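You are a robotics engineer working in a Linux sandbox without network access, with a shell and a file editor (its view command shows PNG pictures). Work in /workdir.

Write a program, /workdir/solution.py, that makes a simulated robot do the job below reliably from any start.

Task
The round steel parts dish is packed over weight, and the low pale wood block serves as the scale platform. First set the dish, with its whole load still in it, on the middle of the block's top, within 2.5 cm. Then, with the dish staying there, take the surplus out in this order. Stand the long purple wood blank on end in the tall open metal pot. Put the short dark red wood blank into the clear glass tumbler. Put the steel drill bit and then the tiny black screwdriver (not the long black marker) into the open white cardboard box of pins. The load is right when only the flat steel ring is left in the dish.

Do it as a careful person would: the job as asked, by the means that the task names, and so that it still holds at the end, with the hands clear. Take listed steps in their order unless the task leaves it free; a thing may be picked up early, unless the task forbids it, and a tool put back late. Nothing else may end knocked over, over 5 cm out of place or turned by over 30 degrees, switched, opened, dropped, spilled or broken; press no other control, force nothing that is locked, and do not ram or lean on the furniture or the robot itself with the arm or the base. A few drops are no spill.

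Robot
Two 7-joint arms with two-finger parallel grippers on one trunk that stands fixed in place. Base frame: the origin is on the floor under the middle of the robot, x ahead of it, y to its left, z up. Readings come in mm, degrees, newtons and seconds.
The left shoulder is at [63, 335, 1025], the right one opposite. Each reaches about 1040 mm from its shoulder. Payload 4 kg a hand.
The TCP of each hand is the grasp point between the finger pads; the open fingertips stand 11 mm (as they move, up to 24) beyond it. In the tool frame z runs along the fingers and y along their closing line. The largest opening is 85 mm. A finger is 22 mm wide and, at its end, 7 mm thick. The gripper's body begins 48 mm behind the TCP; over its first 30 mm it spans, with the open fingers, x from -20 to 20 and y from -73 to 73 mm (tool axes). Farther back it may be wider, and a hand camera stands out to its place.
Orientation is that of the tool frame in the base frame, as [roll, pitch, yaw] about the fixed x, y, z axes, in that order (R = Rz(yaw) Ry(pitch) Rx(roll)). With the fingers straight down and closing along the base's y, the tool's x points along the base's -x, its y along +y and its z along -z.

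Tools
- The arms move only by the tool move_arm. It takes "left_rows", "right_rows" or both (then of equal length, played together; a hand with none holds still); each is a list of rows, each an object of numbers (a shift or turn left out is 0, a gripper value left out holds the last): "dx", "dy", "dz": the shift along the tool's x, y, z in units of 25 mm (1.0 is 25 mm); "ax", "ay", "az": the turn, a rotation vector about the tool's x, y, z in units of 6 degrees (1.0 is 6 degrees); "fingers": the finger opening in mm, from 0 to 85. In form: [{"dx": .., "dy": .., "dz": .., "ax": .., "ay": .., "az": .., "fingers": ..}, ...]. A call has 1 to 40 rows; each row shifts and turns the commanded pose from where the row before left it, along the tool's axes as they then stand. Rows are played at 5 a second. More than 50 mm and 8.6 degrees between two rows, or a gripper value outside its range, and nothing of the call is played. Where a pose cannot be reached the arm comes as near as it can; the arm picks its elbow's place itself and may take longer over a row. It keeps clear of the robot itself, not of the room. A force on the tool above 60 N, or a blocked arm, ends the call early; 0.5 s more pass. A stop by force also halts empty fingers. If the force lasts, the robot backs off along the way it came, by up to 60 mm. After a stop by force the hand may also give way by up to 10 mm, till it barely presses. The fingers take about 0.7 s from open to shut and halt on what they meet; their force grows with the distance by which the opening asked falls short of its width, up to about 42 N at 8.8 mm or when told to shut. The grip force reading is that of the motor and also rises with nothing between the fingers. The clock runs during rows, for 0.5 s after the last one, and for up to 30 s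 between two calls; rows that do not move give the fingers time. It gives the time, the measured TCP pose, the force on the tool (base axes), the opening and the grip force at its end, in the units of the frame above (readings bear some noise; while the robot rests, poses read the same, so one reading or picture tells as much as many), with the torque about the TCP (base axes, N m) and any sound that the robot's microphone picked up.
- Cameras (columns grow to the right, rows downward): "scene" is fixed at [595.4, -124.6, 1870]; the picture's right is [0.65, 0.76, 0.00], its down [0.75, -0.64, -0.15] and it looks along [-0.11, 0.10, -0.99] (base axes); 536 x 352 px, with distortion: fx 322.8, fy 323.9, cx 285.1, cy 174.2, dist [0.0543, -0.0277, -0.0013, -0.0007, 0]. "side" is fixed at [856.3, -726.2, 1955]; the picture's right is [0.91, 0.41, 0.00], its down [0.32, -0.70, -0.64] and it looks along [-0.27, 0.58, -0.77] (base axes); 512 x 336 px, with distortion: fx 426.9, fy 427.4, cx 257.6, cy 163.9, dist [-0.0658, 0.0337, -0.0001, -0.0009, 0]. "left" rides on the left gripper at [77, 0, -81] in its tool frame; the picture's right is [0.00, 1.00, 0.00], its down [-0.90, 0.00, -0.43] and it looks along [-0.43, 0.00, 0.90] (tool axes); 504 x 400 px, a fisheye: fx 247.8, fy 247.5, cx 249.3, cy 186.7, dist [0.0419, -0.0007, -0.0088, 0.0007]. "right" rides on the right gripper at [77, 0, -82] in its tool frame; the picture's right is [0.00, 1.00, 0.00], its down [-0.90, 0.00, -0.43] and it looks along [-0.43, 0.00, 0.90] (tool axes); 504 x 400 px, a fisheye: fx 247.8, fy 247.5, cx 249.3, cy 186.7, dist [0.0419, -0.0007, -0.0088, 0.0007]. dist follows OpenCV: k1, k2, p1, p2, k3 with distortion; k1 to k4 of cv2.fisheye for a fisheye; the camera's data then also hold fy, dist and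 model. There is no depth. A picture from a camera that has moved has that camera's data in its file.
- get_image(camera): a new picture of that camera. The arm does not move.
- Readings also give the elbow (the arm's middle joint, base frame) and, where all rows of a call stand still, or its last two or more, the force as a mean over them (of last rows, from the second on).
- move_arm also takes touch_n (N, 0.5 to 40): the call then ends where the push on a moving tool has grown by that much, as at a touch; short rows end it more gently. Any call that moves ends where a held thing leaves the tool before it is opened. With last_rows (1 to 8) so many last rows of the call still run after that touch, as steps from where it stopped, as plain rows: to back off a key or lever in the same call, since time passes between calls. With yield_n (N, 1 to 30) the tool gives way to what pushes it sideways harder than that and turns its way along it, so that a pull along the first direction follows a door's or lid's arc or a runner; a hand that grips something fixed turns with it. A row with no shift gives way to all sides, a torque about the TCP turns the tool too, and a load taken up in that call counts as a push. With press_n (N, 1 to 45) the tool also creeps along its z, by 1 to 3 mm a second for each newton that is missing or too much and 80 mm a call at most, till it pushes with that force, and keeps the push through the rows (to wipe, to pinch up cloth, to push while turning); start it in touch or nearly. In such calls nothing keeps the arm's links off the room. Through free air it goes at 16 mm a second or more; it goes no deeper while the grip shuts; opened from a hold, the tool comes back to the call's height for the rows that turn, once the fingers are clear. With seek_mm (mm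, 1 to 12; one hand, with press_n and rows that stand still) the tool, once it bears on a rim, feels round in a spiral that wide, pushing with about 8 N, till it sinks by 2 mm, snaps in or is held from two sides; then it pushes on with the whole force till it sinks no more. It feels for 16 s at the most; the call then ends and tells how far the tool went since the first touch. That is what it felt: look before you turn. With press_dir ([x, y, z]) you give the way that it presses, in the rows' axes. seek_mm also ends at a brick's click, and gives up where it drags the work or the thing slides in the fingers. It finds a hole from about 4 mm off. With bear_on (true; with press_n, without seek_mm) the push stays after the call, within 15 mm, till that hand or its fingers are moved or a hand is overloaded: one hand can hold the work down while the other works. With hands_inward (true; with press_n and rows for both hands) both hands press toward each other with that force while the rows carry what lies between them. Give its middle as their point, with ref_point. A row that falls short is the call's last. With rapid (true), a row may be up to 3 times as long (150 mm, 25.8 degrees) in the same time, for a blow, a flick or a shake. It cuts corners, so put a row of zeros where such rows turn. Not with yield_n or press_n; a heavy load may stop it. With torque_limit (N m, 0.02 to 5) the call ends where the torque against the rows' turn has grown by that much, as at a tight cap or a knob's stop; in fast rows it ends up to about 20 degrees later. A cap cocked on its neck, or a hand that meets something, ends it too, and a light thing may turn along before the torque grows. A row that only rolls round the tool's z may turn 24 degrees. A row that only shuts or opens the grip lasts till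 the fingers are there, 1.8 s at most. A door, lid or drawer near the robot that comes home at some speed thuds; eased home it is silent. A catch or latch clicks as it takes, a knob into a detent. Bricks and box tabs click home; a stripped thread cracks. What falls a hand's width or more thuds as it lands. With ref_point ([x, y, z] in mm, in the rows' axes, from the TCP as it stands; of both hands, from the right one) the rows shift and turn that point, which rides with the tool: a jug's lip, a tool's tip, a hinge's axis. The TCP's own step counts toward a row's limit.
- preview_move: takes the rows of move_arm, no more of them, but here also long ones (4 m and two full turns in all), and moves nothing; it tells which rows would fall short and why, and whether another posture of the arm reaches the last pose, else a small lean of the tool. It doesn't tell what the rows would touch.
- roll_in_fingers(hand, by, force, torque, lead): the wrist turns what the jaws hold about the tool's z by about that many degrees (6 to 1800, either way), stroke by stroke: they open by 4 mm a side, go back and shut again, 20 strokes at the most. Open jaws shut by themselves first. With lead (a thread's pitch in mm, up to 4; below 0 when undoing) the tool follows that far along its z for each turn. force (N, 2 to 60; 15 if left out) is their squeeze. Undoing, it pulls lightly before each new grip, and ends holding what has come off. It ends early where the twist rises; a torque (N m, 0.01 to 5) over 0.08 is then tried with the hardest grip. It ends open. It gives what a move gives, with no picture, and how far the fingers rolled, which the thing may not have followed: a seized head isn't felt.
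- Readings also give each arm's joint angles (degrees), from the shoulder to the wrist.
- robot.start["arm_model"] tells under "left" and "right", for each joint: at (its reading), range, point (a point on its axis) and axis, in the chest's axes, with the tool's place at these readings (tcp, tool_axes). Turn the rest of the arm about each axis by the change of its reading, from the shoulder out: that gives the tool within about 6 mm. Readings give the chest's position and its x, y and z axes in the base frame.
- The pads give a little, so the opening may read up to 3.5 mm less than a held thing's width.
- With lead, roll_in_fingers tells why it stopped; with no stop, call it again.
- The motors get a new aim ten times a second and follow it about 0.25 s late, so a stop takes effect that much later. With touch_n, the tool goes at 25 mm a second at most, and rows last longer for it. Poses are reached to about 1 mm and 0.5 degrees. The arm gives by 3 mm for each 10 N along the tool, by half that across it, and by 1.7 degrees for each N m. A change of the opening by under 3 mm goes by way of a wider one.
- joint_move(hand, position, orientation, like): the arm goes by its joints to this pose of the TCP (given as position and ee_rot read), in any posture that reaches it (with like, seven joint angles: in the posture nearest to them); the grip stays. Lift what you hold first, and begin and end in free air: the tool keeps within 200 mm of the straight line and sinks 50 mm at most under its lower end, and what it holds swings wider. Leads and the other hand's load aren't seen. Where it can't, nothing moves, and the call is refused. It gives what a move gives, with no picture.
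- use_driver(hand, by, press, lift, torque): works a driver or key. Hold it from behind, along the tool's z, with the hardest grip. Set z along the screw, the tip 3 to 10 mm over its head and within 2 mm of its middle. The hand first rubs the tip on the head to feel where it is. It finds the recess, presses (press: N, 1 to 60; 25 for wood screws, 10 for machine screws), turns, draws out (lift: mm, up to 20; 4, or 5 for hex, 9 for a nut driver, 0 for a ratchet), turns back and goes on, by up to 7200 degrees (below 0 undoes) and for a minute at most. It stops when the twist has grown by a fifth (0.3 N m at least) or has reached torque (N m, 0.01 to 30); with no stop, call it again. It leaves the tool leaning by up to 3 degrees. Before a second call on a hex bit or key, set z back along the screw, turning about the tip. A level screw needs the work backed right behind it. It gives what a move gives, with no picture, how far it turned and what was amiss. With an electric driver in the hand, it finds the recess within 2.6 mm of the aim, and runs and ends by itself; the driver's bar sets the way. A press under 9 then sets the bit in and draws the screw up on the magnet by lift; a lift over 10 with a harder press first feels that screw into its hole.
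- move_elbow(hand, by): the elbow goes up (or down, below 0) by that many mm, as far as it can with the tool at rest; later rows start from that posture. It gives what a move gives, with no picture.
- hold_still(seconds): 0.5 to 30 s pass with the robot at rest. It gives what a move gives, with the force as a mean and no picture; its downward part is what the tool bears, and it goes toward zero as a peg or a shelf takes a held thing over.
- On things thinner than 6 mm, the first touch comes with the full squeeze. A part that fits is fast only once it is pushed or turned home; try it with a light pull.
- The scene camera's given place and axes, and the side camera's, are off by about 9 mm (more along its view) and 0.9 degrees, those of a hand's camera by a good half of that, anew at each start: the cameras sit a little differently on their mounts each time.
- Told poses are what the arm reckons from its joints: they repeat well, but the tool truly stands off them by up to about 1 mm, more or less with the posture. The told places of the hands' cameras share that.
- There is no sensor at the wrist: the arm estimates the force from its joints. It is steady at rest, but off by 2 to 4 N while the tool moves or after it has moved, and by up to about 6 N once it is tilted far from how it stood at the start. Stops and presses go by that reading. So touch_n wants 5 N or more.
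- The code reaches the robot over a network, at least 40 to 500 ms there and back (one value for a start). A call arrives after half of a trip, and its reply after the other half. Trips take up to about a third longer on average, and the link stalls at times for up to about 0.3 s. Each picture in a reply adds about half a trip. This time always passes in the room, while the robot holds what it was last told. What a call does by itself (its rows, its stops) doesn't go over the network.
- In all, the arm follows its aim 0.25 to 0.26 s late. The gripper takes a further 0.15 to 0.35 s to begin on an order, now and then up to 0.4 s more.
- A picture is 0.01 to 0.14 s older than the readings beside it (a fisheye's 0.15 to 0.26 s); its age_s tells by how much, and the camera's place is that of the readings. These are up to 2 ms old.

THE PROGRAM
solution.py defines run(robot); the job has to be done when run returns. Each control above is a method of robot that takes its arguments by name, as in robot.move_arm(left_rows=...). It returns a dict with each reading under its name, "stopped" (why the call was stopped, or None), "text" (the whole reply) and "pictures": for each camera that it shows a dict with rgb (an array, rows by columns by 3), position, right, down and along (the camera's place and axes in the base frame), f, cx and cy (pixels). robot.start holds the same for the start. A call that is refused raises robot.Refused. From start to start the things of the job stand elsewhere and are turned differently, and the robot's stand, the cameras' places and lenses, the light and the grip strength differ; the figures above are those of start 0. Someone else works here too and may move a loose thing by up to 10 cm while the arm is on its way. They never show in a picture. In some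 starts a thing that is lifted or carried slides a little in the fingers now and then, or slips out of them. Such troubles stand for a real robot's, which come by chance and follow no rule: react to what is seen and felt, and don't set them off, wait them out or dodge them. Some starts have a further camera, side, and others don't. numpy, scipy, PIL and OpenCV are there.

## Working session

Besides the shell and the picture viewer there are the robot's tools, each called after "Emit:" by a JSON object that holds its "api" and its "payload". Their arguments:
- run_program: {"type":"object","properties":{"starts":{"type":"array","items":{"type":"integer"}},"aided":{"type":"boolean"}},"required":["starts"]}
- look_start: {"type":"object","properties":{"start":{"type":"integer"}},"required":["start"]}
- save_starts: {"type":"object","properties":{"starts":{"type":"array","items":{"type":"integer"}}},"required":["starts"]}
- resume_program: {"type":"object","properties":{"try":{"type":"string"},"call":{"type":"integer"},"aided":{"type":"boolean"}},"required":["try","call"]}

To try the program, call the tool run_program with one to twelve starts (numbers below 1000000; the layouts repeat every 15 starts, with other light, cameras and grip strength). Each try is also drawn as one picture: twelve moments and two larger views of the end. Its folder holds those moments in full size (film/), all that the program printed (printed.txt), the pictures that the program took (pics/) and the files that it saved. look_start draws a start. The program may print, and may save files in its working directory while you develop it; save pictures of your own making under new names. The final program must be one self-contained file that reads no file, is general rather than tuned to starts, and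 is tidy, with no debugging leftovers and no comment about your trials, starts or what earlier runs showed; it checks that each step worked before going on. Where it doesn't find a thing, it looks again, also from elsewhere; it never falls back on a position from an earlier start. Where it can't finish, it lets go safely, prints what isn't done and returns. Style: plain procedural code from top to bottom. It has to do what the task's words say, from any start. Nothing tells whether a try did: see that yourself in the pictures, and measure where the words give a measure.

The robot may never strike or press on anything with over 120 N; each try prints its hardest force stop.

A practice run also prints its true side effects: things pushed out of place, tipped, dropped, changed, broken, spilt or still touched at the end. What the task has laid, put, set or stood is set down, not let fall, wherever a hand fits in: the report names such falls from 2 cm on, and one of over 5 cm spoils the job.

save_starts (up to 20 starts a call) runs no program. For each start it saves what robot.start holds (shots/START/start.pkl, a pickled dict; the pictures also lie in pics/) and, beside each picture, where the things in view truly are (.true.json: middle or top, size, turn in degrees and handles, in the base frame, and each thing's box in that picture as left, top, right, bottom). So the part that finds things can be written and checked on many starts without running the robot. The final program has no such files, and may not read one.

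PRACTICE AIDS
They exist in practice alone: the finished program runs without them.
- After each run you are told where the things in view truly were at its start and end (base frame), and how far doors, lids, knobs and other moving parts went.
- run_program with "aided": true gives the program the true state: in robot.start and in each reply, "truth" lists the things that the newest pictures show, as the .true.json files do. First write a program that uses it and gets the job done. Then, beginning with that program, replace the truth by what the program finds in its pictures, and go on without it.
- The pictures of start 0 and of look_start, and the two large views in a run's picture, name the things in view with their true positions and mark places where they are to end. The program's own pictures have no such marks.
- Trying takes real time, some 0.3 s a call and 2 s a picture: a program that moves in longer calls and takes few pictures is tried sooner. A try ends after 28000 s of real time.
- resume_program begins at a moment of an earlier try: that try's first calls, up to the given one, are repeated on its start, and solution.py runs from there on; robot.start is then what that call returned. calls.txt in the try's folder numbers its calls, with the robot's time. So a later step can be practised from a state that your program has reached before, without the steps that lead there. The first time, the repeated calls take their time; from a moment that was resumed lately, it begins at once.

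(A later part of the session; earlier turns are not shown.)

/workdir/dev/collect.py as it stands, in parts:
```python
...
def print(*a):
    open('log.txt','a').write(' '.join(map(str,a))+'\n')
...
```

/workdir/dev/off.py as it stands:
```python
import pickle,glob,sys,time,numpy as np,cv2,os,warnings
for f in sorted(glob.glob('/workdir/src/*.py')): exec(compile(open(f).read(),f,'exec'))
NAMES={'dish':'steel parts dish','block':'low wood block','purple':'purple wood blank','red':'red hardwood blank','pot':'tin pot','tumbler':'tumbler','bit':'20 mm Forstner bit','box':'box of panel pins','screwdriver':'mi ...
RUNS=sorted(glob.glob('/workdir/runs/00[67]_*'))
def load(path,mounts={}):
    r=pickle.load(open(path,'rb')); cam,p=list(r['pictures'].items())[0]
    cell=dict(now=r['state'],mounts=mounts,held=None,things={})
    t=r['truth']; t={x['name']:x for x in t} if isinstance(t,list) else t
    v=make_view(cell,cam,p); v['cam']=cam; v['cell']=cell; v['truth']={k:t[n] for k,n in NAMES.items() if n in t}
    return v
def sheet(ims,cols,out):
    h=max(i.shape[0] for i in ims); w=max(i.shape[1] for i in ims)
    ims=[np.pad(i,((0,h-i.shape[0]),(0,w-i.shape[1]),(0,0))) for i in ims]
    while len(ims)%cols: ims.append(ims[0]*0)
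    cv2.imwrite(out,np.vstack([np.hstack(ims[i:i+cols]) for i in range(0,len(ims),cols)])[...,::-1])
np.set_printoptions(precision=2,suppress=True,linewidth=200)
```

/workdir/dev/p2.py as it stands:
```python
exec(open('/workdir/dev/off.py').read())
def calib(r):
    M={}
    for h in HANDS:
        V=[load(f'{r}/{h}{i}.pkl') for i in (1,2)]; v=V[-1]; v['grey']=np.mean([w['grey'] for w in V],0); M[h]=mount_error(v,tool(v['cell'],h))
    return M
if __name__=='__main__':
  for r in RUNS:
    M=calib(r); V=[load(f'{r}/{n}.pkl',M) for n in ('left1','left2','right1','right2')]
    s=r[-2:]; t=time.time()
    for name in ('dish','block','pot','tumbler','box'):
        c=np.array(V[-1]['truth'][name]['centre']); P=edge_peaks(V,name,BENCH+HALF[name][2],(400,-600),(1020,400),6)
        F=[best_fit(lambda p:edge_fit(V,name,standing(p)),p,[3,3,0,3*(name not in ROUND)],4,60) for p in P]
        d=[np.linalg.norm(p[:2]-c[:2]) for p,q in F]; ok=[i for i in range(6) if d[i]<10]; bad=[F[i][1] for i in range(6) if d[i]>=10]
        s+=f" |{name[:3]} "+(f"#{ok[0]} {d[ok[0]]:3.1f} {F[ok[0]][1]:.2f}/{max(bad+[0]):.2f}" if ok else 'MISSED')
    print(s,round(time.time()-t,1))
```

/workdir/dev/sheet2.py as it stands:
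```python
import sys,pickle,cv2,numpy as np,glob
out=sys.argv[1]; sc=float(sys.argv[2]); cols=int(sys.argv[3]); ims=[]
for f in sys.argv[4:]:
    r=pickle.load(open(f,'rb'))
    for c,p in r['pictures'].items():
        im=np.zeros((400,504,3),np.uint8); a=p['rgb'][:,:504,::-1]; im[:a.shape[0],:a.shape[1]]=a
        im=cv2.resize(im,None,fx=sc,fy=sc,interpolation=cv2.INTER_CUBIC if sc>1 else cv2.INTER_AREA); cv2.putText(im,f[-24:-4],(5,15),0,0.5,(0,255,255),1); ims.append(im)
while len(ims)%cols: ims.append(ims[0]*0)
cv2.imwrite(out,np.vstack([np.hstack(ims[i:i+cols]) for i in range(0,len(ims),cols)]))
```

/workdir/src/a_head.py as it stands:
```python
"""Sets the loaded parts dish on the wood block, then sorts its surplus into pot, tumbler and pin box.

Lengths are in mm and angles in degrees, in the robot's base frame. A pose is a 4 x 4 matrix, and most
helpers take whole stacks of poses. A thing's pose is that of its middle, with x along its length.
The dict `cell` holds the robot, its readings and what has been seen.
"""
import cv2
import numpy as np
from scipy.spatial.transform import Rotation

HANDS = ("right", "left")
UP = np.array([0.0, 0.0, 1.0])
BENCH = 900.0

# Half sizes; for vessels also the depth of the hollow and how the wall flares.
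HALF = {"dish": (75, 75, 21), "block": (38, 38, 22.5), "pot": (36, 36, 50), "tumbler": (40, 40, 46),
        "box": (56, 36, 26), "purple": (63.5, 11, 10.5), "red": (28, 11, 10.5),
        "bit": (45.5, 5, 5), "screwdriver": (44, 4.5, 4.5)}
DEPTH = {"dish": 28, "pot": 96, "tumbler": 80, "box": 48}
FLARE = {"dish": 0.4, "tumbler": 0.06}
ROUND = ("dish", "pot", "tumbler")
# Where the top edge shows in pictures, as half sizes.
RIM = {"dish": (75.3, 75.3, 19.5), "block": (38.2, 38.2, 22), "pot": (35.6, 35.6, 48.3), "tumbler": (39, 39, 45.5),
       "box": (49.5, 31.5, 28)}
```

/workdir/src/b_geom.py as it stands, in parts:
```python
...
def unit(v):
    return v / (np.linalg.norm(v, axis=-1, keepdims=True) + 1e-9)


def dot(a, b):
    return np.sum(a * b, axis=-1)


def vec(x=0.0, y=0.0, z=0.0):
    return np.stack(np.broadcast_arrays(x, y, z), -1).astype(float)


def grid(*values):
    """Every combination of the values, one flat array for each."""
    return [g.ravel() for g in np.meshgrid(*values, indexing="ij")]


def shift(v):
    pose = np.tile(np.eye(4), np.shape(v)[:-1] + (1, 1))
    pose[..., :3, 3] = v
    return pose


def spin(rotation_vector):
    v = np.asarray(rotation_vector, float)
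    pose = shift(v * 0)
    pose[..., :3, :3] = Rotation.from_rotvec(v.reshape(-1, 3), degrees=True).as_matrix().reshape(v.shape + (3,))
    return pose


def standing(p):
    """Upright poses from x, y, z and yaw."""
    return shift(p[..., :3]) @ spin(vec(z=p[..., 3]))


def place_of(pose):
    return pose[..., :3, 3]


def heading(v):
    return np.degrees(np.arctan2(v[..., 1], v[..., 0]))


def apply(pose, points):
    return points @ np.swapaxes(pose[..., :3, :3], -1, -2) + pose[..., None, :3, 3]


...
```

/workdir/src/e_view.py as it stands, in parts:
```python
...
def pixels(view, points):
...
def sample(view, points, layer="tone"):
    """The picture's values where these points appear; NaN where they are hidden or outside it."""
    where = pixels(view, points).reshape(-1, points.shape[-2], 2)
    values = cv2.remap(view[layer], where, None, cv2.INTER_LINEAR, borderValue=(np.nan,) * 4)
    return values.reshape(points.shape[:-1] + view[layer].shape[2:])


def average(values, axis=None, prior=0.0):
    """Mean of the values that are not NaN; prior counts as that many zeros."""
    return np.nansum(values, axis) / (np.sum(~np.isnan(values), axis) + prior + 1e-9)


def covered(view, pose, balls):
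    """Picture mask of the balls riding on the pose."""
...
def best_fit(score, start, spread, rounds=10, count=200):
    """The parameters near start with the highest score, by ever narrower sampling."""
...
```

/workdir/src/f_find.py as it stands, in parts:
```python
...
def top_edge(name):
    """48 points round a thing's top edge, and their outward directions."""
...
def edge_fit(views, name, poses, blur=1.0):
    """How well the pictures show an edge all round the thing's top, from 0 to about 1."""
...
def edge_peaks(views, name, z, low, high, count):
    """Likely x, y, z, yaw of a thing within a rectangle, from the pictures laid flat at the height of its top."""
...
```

```bash
cd /workdir && cat >> src/f_find.py <<'EOF'


def likeness(tones, name):
    """How near the tones are to the thing's own, from 0 to 1."""
    return 1 / (1 + np.sum(((tones - TONE[name][0]) / TONE[name][1]) ** 2, -1))


def top_fit(views, name, poses, blur=1.0):
    """The fit of the top edge, weighed by the tones that show inside it."""
    inside = np.concatenate([top_edge(name)[0][::3] * (part, part, 1) for part in (0.3, 0.55, 0.8)])
    tones = np.array([sample(view, apply(poses, inside)) for view in views])
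    return edge_fit(views, name, poses, blur) * average(likeness(tones, name), (0, 2), 3)


def find_upright(views, name, z, low, high):
    """Pose and fit of a thing whose middle is at height z, within a rectangle."""
    spread = np.array([3, 3, 0, 3 * (name not in ROUND)])
    rough = [best_fit(lambda p: top_fit(views, name, standing(p), 1.6), peak, spread, 3, 60)
             for peak in edge_peaks(views, name, z, low, high, 8)]
    start = max(rough, key=lambda fit: fit[1])[0]
    best = best_fit(lambda p: edge_fit(views, name, standing(p)), start, spread / 2, 6, 100)[0]
    return standing(best), top_fit(views, name, standing(best[None]))[0]
EOF
cat >> src/a_head.py <<'EOF'
# Tone against the bench (log brightness, red/green, green/blue) and its spread.
TONE = {"dish": ((-0.65, -0.1, -0.35), (0.6, 0.3, 0.15)), "block": ((0.23, -0.03, -0.15), (0.35, 0.15, 0.08)),
        "pot": ((-0.85, -0.18, -0.33), (0.45, 0.2, 0.15)), "tumbler": ((0.0, -0.01, -0.03), (0.45, 0.15, 0.1)),
        "box": ((-0.65, -0.17, -0.35), (0.55, 0.2, 0.15))}
EOF
cat > dev/p8.py <<'EOF'
exec(open('/workdir/dev/p2.py').read().split("if __name__")[0])
for r in RUNS:
    M=calib(r); V=[load(f'{r}/{n}.pkl',M) for n in ('left1','left2','right1','right2')]
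    s=r[-2:]; t=time.time()
    for name in ('dish','block','pot','tumbler','box'):
        c=np.array(V[-1]['truth'][name]['centre']); z=BENCH+HALF[name][2]
        T,q=find_upright(V,name,z,(400,-600),(1020,500))
        W=[dict(v,tone=v['tone'].copy()) for v in V]
        for w in W: w['tone'][covered(w,shift(c*1.),np.array([[0,0,HALF[name][2],HALF[name][0]*1.2]]))]=np.nan
        U,q2=find_upright(W,name,z,(400,-600),(1020,500))
        s+=f" |{name[:3]} {np.linalg.norm(T[:2,3]-c[:2]):3.1f} {q:.2f}/{q2:.2f}"
    print(s,round(time.time()-t,1))
EOF
python3 dev/p8.py
cat > dev/p9.py <<'EOF'
exec(open('/workdir/dev/p2.py').read().split("if __name__")[0])
ims=[];S={}
for r in RUNS:
    M=calib(r); v=load(f'{r}/dish.pkl',M); tr=v['truth']; c=pixels(v,np.array(tr['dish']['centre'],float)).astype(int)
    for n in ('purple','red'):
        T=standing(np.array([*tr[n]['centre'],tr[n]['yaw']])); P=vec(*grid(np.linspace(-.8,.8,9)*HALF[n][0],[-5,0,5]),10)
        S.setdefault(n,[]).append(np.nanmedian(sample(v,apply(T,P)),0))
    if len(ims)<10:
        sl=np.s_[c[1]-75:c[1]+75,c[0]-75:c[0]+75]; t=np.nan_to_num(v['tone'][sl]); f=np.dstack([t[...,1]*400+100,t[...,2]*300+220,t[...,0]*0]).clip(0,255).astype(np.uint8)
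        ims.append(cv2.resize(np.vstack([(v['rgb'][sl]*1.4).clip(0,255).astype(np.uint8),f]),None,fx=2,fy=2,interpolation=cv2.INTER_CUBIC))
for n,a in S.items(): print(n); print(np.percentile(a,[0,50,100],axis=0))
sheet(ims,5,'viz/a.png')
EOF
python3 dev/p9.py
```

```text
16 |dis 3.4 0.34/0.12 |blo 2.3 0.49/0.06 |pot 4.6 0.52/0.15 |tum 4.0 0.36/0.13 |box 5.0 0.36/0.24 7.1
17 |dis 3.1 0.30/0.11 |blo 3.7 0.42/0.05 |pot 2.2 0.38/0.17 |tum 4.3 0.29/0.13 |box 2.3 0.28/0.21 7.1
18 |dis 1.3 0.34/0.14 |blo 2.2 0.41/0.06 |pot 0.7 0.51/0.17 |tum 0.8 0.33/0.14 |box 2.6 0.42/0.26 7.0
19 |dis 2.7 0.32/0.15 |blo 2.1 0.45/0.06 |pot 1.9 0.50/0.17 |tum 1.3 0.40/0.07 |box 4.2 0.36/0.26 6.5
20 |dis 3.1 0.33/0.10 |blo 3.3 0.42/0.06 |pot 2.5 0.53/0.10 |tum 3.3 0.30/0.12 |box 4.5 0.36/0.20 6.2
21 |dis 1.3 0.32/0.11 |blo 1.7 0.44/0.07 |pot 3.0 0.42/0.18 |tum 2.0 0.26/0.09 |box 5.8 0.35/0.23 6.8
22 |dis 2.6 0.34/0.09 |blo 0.8 0.41/0.06 |pot 1.4 0.52/0.17 |tum 1.1 0.39/0.14 |box 2.6 0.37/0.21 6.7
23 |dis 1.1 0.34/0.12 |blo 1.0 0.49/0.06 |pot 2.7 0.49/0.15 |tum 1.7 0.43/0.07 |box 2.1 0.38/0.25 6.2
24 |dis 3.2 0.34/0.12 |blo 3.4 0.41/0.06 |pot 4.5 0.47/0.16 |tum 4.0 0.40/0.05 |box 2.3 0.35/0.28 6.2
25 |dis 0.6 0.30/0.11 |blo 0.5 0.48/0.06 |pot 1.0 0.45/0.18 |tum 0.9 0.29/0.07 |box 2.2 0.35/0.23 6.7
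26 |dis 3.2 0.34/0.10 |blo 2.3 0.32/0.05 |pot 0.9 0.52/0.14 |tum 2.7 0.45/0.09 |box 3.5 0.39/0.26 6.6
27 |dis 3.5 0.31/0.09 |blo 3.5 0.29/0.06 |pot 2.5 0.42/0.16 |tum 1.2 0.37/0.14 |box 2.4 0.38/0.25 6.4
28 |dis 5.9 0.29/0.11 |blo 4.6 0.39/0.07 |pot 7.3 0.37/0.16 |tum 3.5 0.26/0.06 |box 7.8 0.30/0.24 5.7
29 |dis 4.1 0.34/0.10 |blo 1.7 0.37/0.06 |pot 1.8 0.55/0.15 |tum 3.3 0.20/0.08 |box 1.9 0.41/0.24 6.5
30 |dis 1.4 0.31/0.10 |blo 1.6 0.42/0.05 |pot 0.9 0.42/0.14 |tum 2.0 0.28/0.13 |box 1.4 0.33/0.20 6.1
purple
[[-0.6   0.26 -0.74]
 [-0.57  0.29 -0.71]
 [-0.51  0.34 -0.69]]
red
[[-0.65  0.23 -0.26]
 [-0.62  0.28 -0.25]
 [-0.59  0.32 -0.24]]
```

View /workdir/viz/a.png

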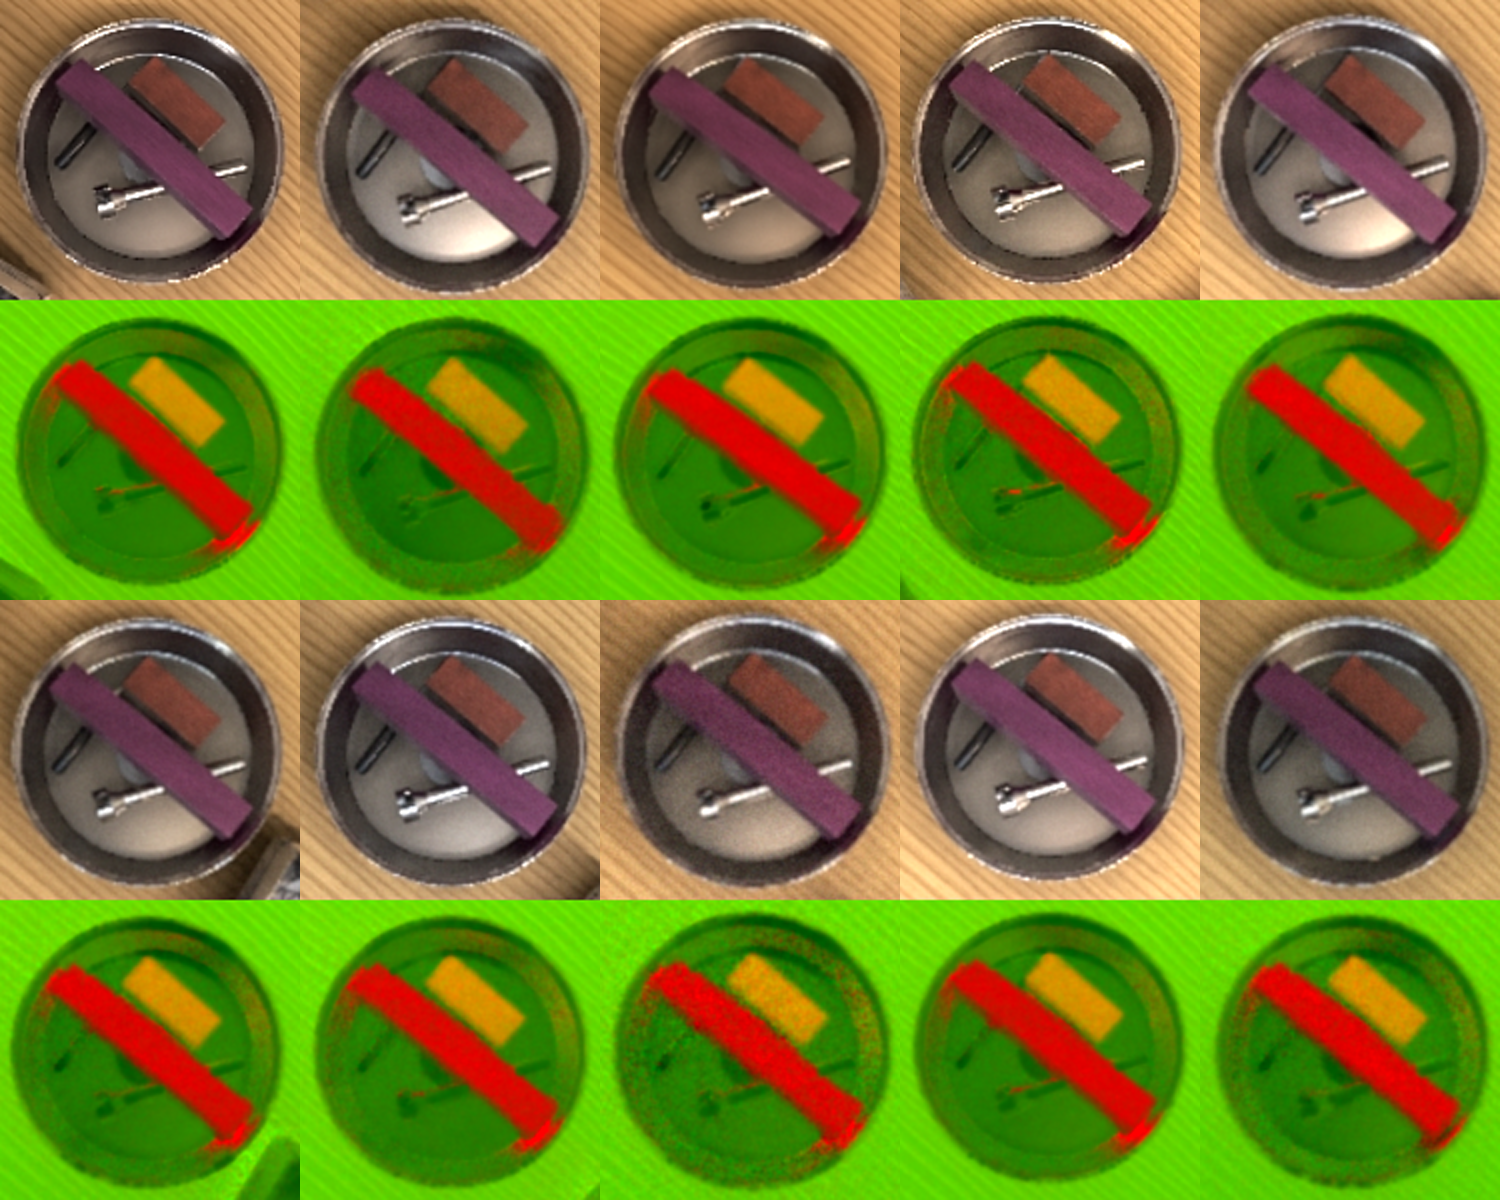

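```bash
cd /workdir && python3 dev/sheet2.py viz/a.png 0.75 4 runs/005_start0/*.pkl
```

```text
(no output)
```

View /workdir/viz/a.png

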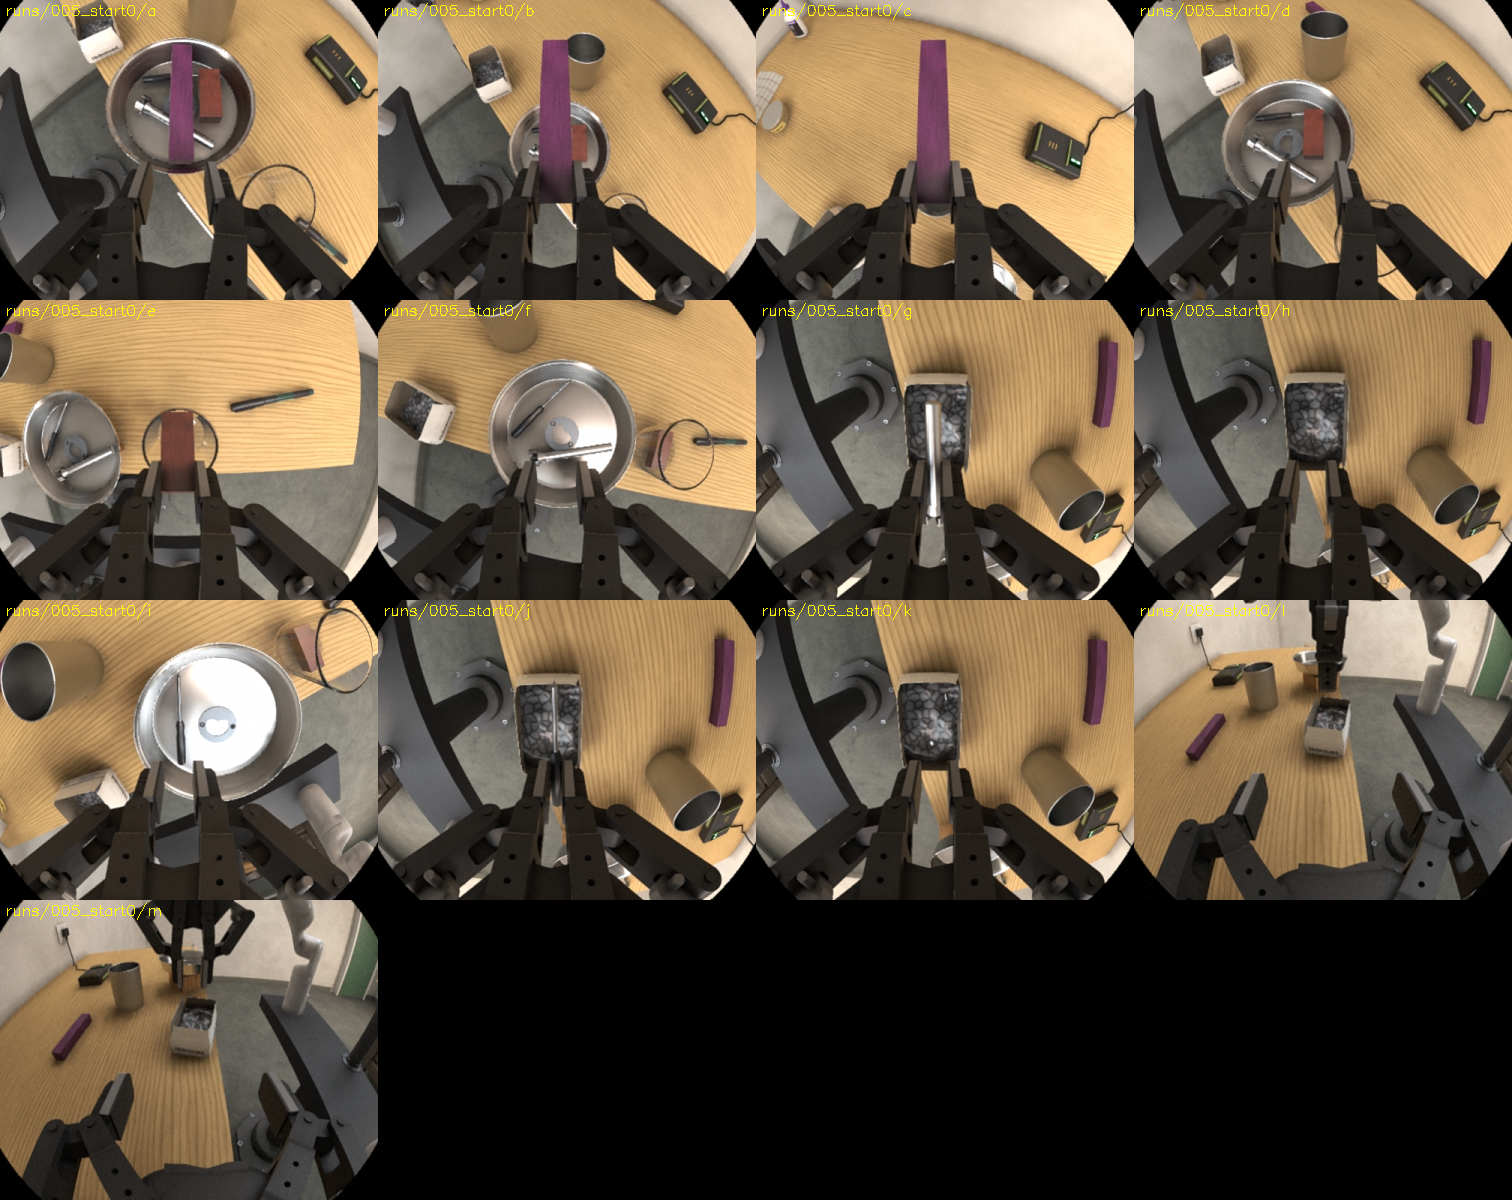

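```bash
cd /workdir && cat > dev/p10.py <<'EOF'
exec(open('/workdir/dev/off.py').read())
ims=[]
M={'right':shift(vec(5.5,-0.3,-1.5))}
for n in 'dfi':
    v=load(f'runs/005_start0/{n}.pkl',M); c=v['truth']['dish']['centre']; a=np.arange(-70,70,.28)
    P=vec(c[0]-a[:,None],c[1]-a[None],964); im=sample(v,P,'rgb').copy()
    for k in range(-60,70,20): i=int((k+70)/.28); im[i,::8]=255,0,0; im[::8,i]=255,0,0
    ims.append(im); print({k:(np.subtract(t['centre'],c),t['tilt']) for k,t in v['truth'].items() if k in('bit','screwdriver')})
sheet(ims,3,'viz/a.png')
EOF
python3 dev/p10.py
```

```text
{'bit': (array([-18., -15.,   1.]), 94), 'screwdriver': (array([20., 30., -2.]), 90)}
{'bit': (array([-18., -15.,   1.]), 94), 'screwdriver': (array([20., 30., -2.]), 90)}
{'bit': (array([-19., 239., -55.]), 94), 'screwdriver': (array([20., 30., -2.]), 90)}
```

View /workdir/viz/a.png

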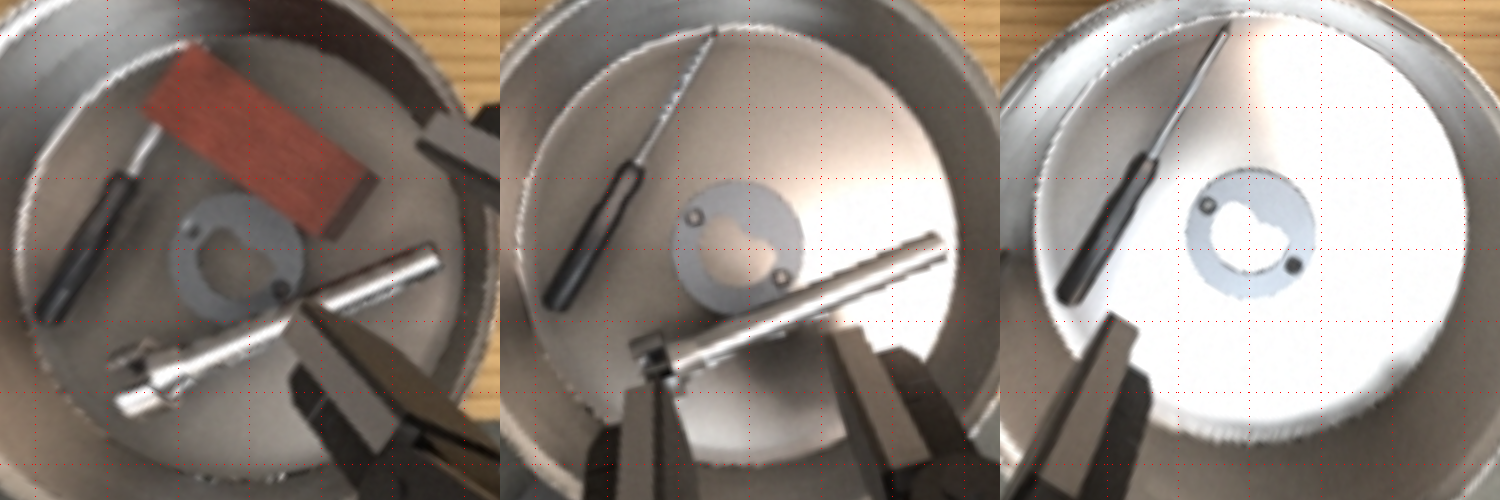

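```bash
cd /workdir && cat > src/a_head.py <<'EOF'
"""Sets the loaded parts dish on the wood block, then sorts its surplus into pot, tumbler and pin box.

Lengths are in mm and angles in degrees, in the robot's base frame. A pose is a 4 x 4 matrix, and most
helpers take whole stacks of poses. A thing's pose is that of its middle, with x along its length.
The dict `cell` holds the robot, its readings and what has been seen.
"""
import cv2
import numpy as np
from scipy.spatial.transform import Rotation

HANDS = ("right", "left")
UP = np.array([0.0, 0.0, 1.0])
BENCH = 900.0

UPRIGHTS = ("dish", "block", "pot", "tumbler", "box")
BLANKS = ("purple", "red")
RODS = ("screwdriver", "bit")
ROUND = ("dish", "pot", "tumbler", "ring")

# Half sizes; for vessels also the depth of the hollow and how the wall flares.
HALF = {"dish": (75, 75, 21), "block": (38, 38, 22.5), "pot": (36, 36, 50), "tumbler": (40, 40, 46),
        "box": (53, 34, 26), "purple": (63.5, 11, 10.5), "red": (28, 11, 10.5),
        "bit": (45.5, 5, 7.5), "screwdriver": (44, 4.5, 4.5), "ring": (19, 19, 1)}
DEPTH = {"dish": 28, "pot": 96, "tumbler": 80, "box": 48}
FLARE = {"dish": 0.4, "tumbler": 0.06}

# Where a top edge shows in pictures, as half sizes.
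RIM = {"dish": (75.3, 75.3, 19.5), "block": (38.2, 38.2, 22), "pot": (35.6, 35.6, 48.3), "tumbler": (39, 39, 45.5),
       "box": (49.5, 31.5, 28), "ring": (18.5, 18.5, 1)}
# One side of a rod's outline, as straight pieces: start, end and number of points.
PROFILE = {"bit": [((-22, 4.7), (44, 4.7), 12), ((-45, 1), (-45, 8), 3), ((-44, 10), (-33, 10), 5),
                   ((-31, 9), (-31, 6), 2), ((45.5, 3), (45.5, 1), 2)],
           "screwdriver": [((-41, 4.4), (0, 4.2), 12), ((-44, 0.5), (-44, 2.5), 2), ((6, 1.5), (42, 1.5), 10)]}
# Tone against the bench (log brightness, red/green, green/blue) and its spread.
TONE = {"dish": ((-0.3, -0.13, -0.37), (2.0, 0.3, 0.15)), "block": ((0.23, -0.03, -0.15), (0.35, 0.15, 0.08)),
        "pot": ((-0.85, -0.18, -0.33), (0.45, 0.2, 0.15)), "tumbler": ((0.0, -0.01, -0.03), (0.45, 0.15, 0.1)),
        "box": ((-0.65, -0.17, -0.35), (0.55, 0.2, 0.15)), "ring": ((0.0, -0.25, -0.5), (2.0, 0.2, 0.15)),
        "purple": ((-0.6, 0.3, -0.71), (3.0, 0.3, 0.28)), "red": ((-0.6, 0.28, -0.25), (3.0, 0.24, 0.16)),
        "bit": ((0.1, -0.18, -0.4), (1.2, 0.25, 0.2)), "screwdriver": ((-1.2, -0.2, -0.42), (0.7, 0.25, 0.2))}
EOF
cat > src/f_find.py <<'EOF'


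# ---------------------------------------------------------------- finding things by their outline

def outline(name):
    """48 points round a thing as seen from above, their outward directions, and points inside it."""
    if name in RODS:
        half = np.concatenate([np.linspace((*a, 0), (*b, 0), count) for a, b, count in PROFILE[name]])
        outward = np.array([unit(vec(a[1] - b[1], b[0] - a[0])) for a, b, count in PROFILE[name] for _ in range(count)])
        inside = np.concatenate([half[:12] * (1, part, 1) for part in (-0.6, 0, 0.6)])
        return np.r_[half, half * (1, -1, 1)], np.r_[outward, outward * (1, -1, 1)], inside
    if name in ROUND:
        outward, along = spin(vec(z=np.arange(48) * 7.5))[:, :3, 0], 0
    else:
        outward = spin(vec(z=np.arange(48) // 12 * 90))[:, :3, 0]
        along = np.cross(UP, outward) * np.tile(np.linspace(-0.9, 0.9, 12), 4)[:, None]
    edge = (outward + along + UP) * RIM[name]
    return edge, outward, np.concatenate([edge[::3] * (part, part, 1) for part in (0.3, 0.55, 0.8)])


def change(a, b):
    return np.tanh(np.sqrt((a - b) ** 2 @ np.float32([1, 12, 12])) / 0.3)


def likeness(tones, name):
    """How near the tones are to the thing's own, from 0 to 1."""
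    return 1 / (1 + np.sum(((tones - TONE[name][0]) / TONE[name][1]) ** 2, -1))


def edge_fit(views, name, poses, blur=1.0):
    """How well the pictures show an edge all along the thing's outline, from 0 to about 1."""
    edge, outward, _ = outline(name)
    marks = []
    for view in views:
        gap = blur * 1.5 * np.linalg.norm(place_of(poses[0]) - place_of(view["pose"])) / view["f"]
        on, outer, inner, onward = (sample(view, apply(poses, edge + gap * way))
                                    for way in (0, outward, -outward, np.cross(UP, outward)))
        mark = (change(on, outer) + change(on, inner)) / 2 - 0.5 * change(on, onward)
        if name in RODS:
            mark -= 0.4 * change(outer, sample(view, apply(poses, edge + 2.5 * gap * outward))) - 0.1
        marks.append(mark)
    sides = average(np.reshape(marks, (len(views), -1, 4, 12)), (0, 3), 3)
    return 0.7 * sides.mean(-1) + 0.3 * sides.min(-1)


def outline_fit(views, name, poses, blur=1.0):
    """The fit of the edge, weighed by the tones that show inside it."""
    tones = np.array([sample(view, apply(poses, outline(name)[2])) for view in views])
    return edge_fit(views, name, poses, blur) * average(likeness(tones, name), (0, 2), 3)


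def edge_peaks(views, name, z, low, high, count):
    """Likely x, y, z, yaw of a thing within a rectangle, from the pictures laid flat at its outline's height."""
    edge, outward, _ = outline(name)
    step, pad = 2.0 if name in UPRIGHTS else 1.2, 44
    xs, ys = (np.arange(a - pad * step, b + (pad + 1) * step, step) for a, b in zip(low, high))
    angles = np.radians(np.arange(12) * 30, dtype=np.float32)[:, None, None]
    marks, seen = np.float32(0), np.float32(0.5)
    for view in views:
        flat = sample(view, vec(xs[:, None], ys, z + edge[0, 2])) * np.float32([1, 3.5, 3.5])
        gx, gy = np.gradient(flat, axis=(0, 1))
        xx, yy, xy = (cv2.GaussianBlur(dot(a, b), (5, 5), 0.8) for a, b in ((gx, gx), (gy, gy), (gx, gy)))
        lead = (xx - yy) * np.cos(angles) + 2 * xy * np.sin(angles)
        marks = marks + np.nan_to_num(np.maximum(lead, 0) / np.sqrt((xx + yy + 0.01) * (xx + yy + 1e-4)))
        seen = seen + ~np.isnan(xx)
    marks /= seen
    best, best_yaw = -1.0, 0
    for yaw in range(0, 1 if name in ROUND else 360 if name in RODS else 180, 5):
        turn = spin(vec(z=yaw))
        offsets = pad + np.rint(apply(turn, edge)[:, :2] / step).astype(int)
        bins = np.rint(heading(apply(turn, outward)) / 15).astype(int) % 12
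        parts = [marks[k, i:i - 2 * pad, j:j - 2 * pad] for (i, j), k in zip(offsets, bins)]
        sides = np.array([sum(parts[first:first + 12]) for first in range(0, 48, 12)])
        score = sides.mean(0) + sides.min(0)
        best, best_yaw = np.maximum(score, best), np.where(score > best, yaw, best_yaw)
    peaks = []
    for _ in range(count):
        i, j = np.unravel_index(best.argmax(), best.shape)
        peaks.append([xs[pad + i], ys[pad + j], z, best_yaw[i, j]])
        best[max(i - 6, 0):i + 7, max(j - 6, 0):j + 7] = -1
    return peaks


def find_outline(views, name, z, low, high):
    """Pose and fit of a level thing whose middle is at height z, within a rectangle."""
    spread = np.array([3, 3, 0, 3 * (name not in ROUND)])
    peaks = edge_peaks(views, name, z, low, high, 8 if name in UPRIGHTS else 14)
    if name in RODS:
        peaks += [np.add(peak, (0, 0, 0, 180)) for peak in peaks[:4]]
    rough = [best_fit(lambda p: outline_fit(views, name, standing(p), 1.6), peak, spread, 4, 60) for peak in peaks]
    start = max(rough, key=lambda fit: fit[1])[0]
    best = best_fit(lambda p: edge_fit(views, name, standing(p)), start, spread / 2, 8, 100)[0]
    return standing(best), outline_fit(views, name, standing(best[None]))[0]


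# ---------------------------------------------------------------- finding the blanks by their colour

def colour_gain(views, name):
    """The pictures with a layer that is above zero on the blank's colour and below it elsewhere."""
    return [dict(view, gain=np.float32(np.nan_to_num(np.tanh(8 * likeness(view["tone"], name) - 4)))) for view in views]


def silhouette_fit(views, name, poses):
    """The colour gain inside the blank's silhouette, as a share of the area of its top face."""
    points = apply(poses, vec(*grid(np.linspace(-1, 1, 4), (-1, 1), (-1, 1))) * HALF[name])
    total = np.zeros(len(poses))
    for view in views:
        scale = view["f"] / np.linalg.norm(place_of(poses[0]) - place_of(view["pose"]))
        for index, where in enumerate(pixels(view, points)):
            corner = np.maximum(where.min(0), 0).astype(int)
            patch = view["gain"][corner[1]:int(max(where[:, 1].max(), 0)) + 1, corner[0]:int(max(where[:, 0].max(), 0)) + 1]
            if patch.size:
                mask = np.zeros(patch.shape, np.uint8)
                cv2.fillConvexPoly(mask, cv2.convexHull(np.int32((where - corner) * 16)), 1, shift=4)
                total[index] += patch[mask > 0].sum() / scale ** 2
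    return total / (4 * HALF[name][0] * HALF[name][1] * len(views))


def find_blank(views, name, floor, low, high):
    """Pose and fit of a blank that lies on or leans over a floor, within a rectangle."""
    views = colour_gain(views, name)
    xs, ys = (np.arange(a - 60, b + 60, 2.0) for a, b in zip(low, high))
    flat = np.nan_to_num([sample(view, vec(xs[:, None], ys, floor + 20), "gain") for view in views]).sum(0)
    mask = cv2.morphologyEx(np.uint8(flat > 0.3), cv2.MORPH_OPEN, np.ones((4, 4)))
    _, labels, stats, _ = cv2.connectedComponentsWithStats(mask)
    if len(stats) < 2:
        return np.eye(4), 0.0
    rows, columns = np.nonzero(labels == 1 + stats[1:, cv2.CC_STAT_AREA].argmax())
    spots = np.c_[xs[rows], ys[columns]]
    yaw = heading(np.linalg.eigh(np.cov(spots.T))[1][:, 1])

    def pose(p):
        return standing(p) @ spin(vec(y=p[..., 4]))

    def score(p):
        lowest = p[:, 2] - HALF[name][2] - HALF[name][0] * np.abs(np.sin(np.radians(p[:, 4])))
        return silhouette_fit(views, name, pose(p)) - 0.03 * np.maximum(floor - lowest, 0)

    best, fit = best_fit(score, [*spots.mean(0), floor + 14, yaw, 0], [4, 4, 5, 4, 5], 14, 150)
    return pose(best), fit
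EOF
cat > dev/p11.py <<'EOF'
exec(open('/workdir/dev/p2.py').read().split("if __name__")[0])
def rep(n,T,q,tr):
    t=tr[n]; return f" |{n[:3]} {T[:3,3]-t['centre']} yaw{heading(T[:3,0]):4.0f} p{np.degrees(np.arcsin(T[2,0])):3.0f} q{q:.2f}".replace('  ',' ')
np.set_printoptions(precision=0)
for r in RUNS[::2]:
    M=calib(r); V=[load(f'{r}/{n}.pkl',M) for n in ('dish','left1')]; tr=V[0]['truth']; c=np.array(tr['dish']['centre'][:2]); s=r[-2:]; t=time.time()
    for n in BLANKS: s+=rep(n,*find_blank(V,n,914,c-50,c+50),tr)
    for n in RODS: s+=rep(n,*find_outline(V,n,914+HALF[n][2],c-50,c+50),tr)
    print(s,round(time.time()-t,1))
M={'right':shift(vec(5.5,-0.3,-1.5))}
for f in 'dfi':
    V=[load(f'runs/005_start0/{f}.pkl',M)]; tr=V[0]['truth']; c=np.array(tr['dish']['centre'][:2]); s=f; tr['ring']=tr['dish']
    for n in RODS+('ring',): s+=rep(n,*find_outline(V,n,959+HALF[n][2],c-50,c+50),tr)
    print(s,find_outline(V,'dish',966,c-100,c+100)[1])
EOF
python3 dev/p11.py
```

```text
16 |pur [0. 2. 3.] yaw 90 p 1 q1.12 |red [2. 3. 2.] yaw 88 p -2 q0.74 |scr [ -8. -38.  0.] yaw -88 p 0 q0.16 |bit [-9. -4. -0.] yaw 89 p 0 q0.14 1.9
18 |pur [0. 1. 0.] yaw 90 p -3 q1.18 |red [-0. 1. 1.] yaw 90 p -1 q0.64 |scr [ -8. -40.  0.] yaw -87 p 0 q0.16 |bit [-6. 18. -0.] yaw -82 p 0 q0.10 1.6
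20 |pur [-0. 0. -1.] yaw 90 p -2 q1.14 |red [-1. 0. 2.] yaw 89 p -3 q0.82 |scr [-11. -41.  0.] yaw -88 p 0 q0.12 |bit [-11. -5. -0.] yaw 87 p 0 q0.13 1.9
22 |pur [ 2. -0. -6.] yaw 91 p -1 q1.11 |red [1. 2. 1.] yaw 90 p 1 q0.87 |scr [ -9. -17.  0.] yaw -89 p 0 q0.16 |bit [-6. -9. -0.] yaw 95 p 0 q0.12 2.1
24 |pur [3. 0. 1.] yaw 90 p -3 q1.12 |red [3. 1. 3.] yaw 91 p 1 q0.82 |scr [-7. -9. 0.] yaw -89 p 0 q0.14 |bit [-2. -8. -0.] yaw 95 p 0 q0.11 2.2
26 |pur [ 2. 1. -1.] yaw 90 p 2 q1.00 |red [1. 3. 1.] yaw 89 p -1 q0.96 |scr [ -7. -13.  0.] yaw -89 p 0 q0.18 |bit [-8. -3. -0.] yaw 90 p 0 q0.16 1.9
28 |pur [2. 1. 3.] yaw 90 p -3 q1.22 |red [4. 4. 4.] yaw 92 p 6 q0.73 |scr [ -4. -35.  0.] yaw -84 p 0 q0.13 |bit [-1. -7. -0.] yaw 98 p 0 q0.09 1.7
30 |pur [ 3. 0. -7.] yaw 91 p -1 q1.14 |red [3. 0. 1.] yaw 90 p 0 q0.85 |scr [ -8. -15.  0.] yaw -88 p 0 q0.14 |bit [-9. -6. -0.] yaw 82 p 0 q0.13 1.7
d |scr [-1. 9. -0.] yaw -25 p 0 q0.20 |bit [-4. 19. -0.] yaw 126 p 0 q0.15 |rin [-2. 5. -6.] yaw  0 p 0 q0.19 0.32175972288646987
f |scr [ 1. 4. -0.] yaw -30 p 0 q0.30 |bit [ 1. 2. -0.] yaw 106 p 0 q0.15 |rin [ 1. 4. -6.] yaw  0 p 0 q0.17 0.3620360667948764
i |scr [ 2. 0. -0.] yaw -31 p 0 q0.27 |bit [ 38. -211.  56.] yaw 142 p 0 q0.15 |rin [ 4. 0. -6.] yaw  0 p 0 q0.21 0.35462416768023325
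```

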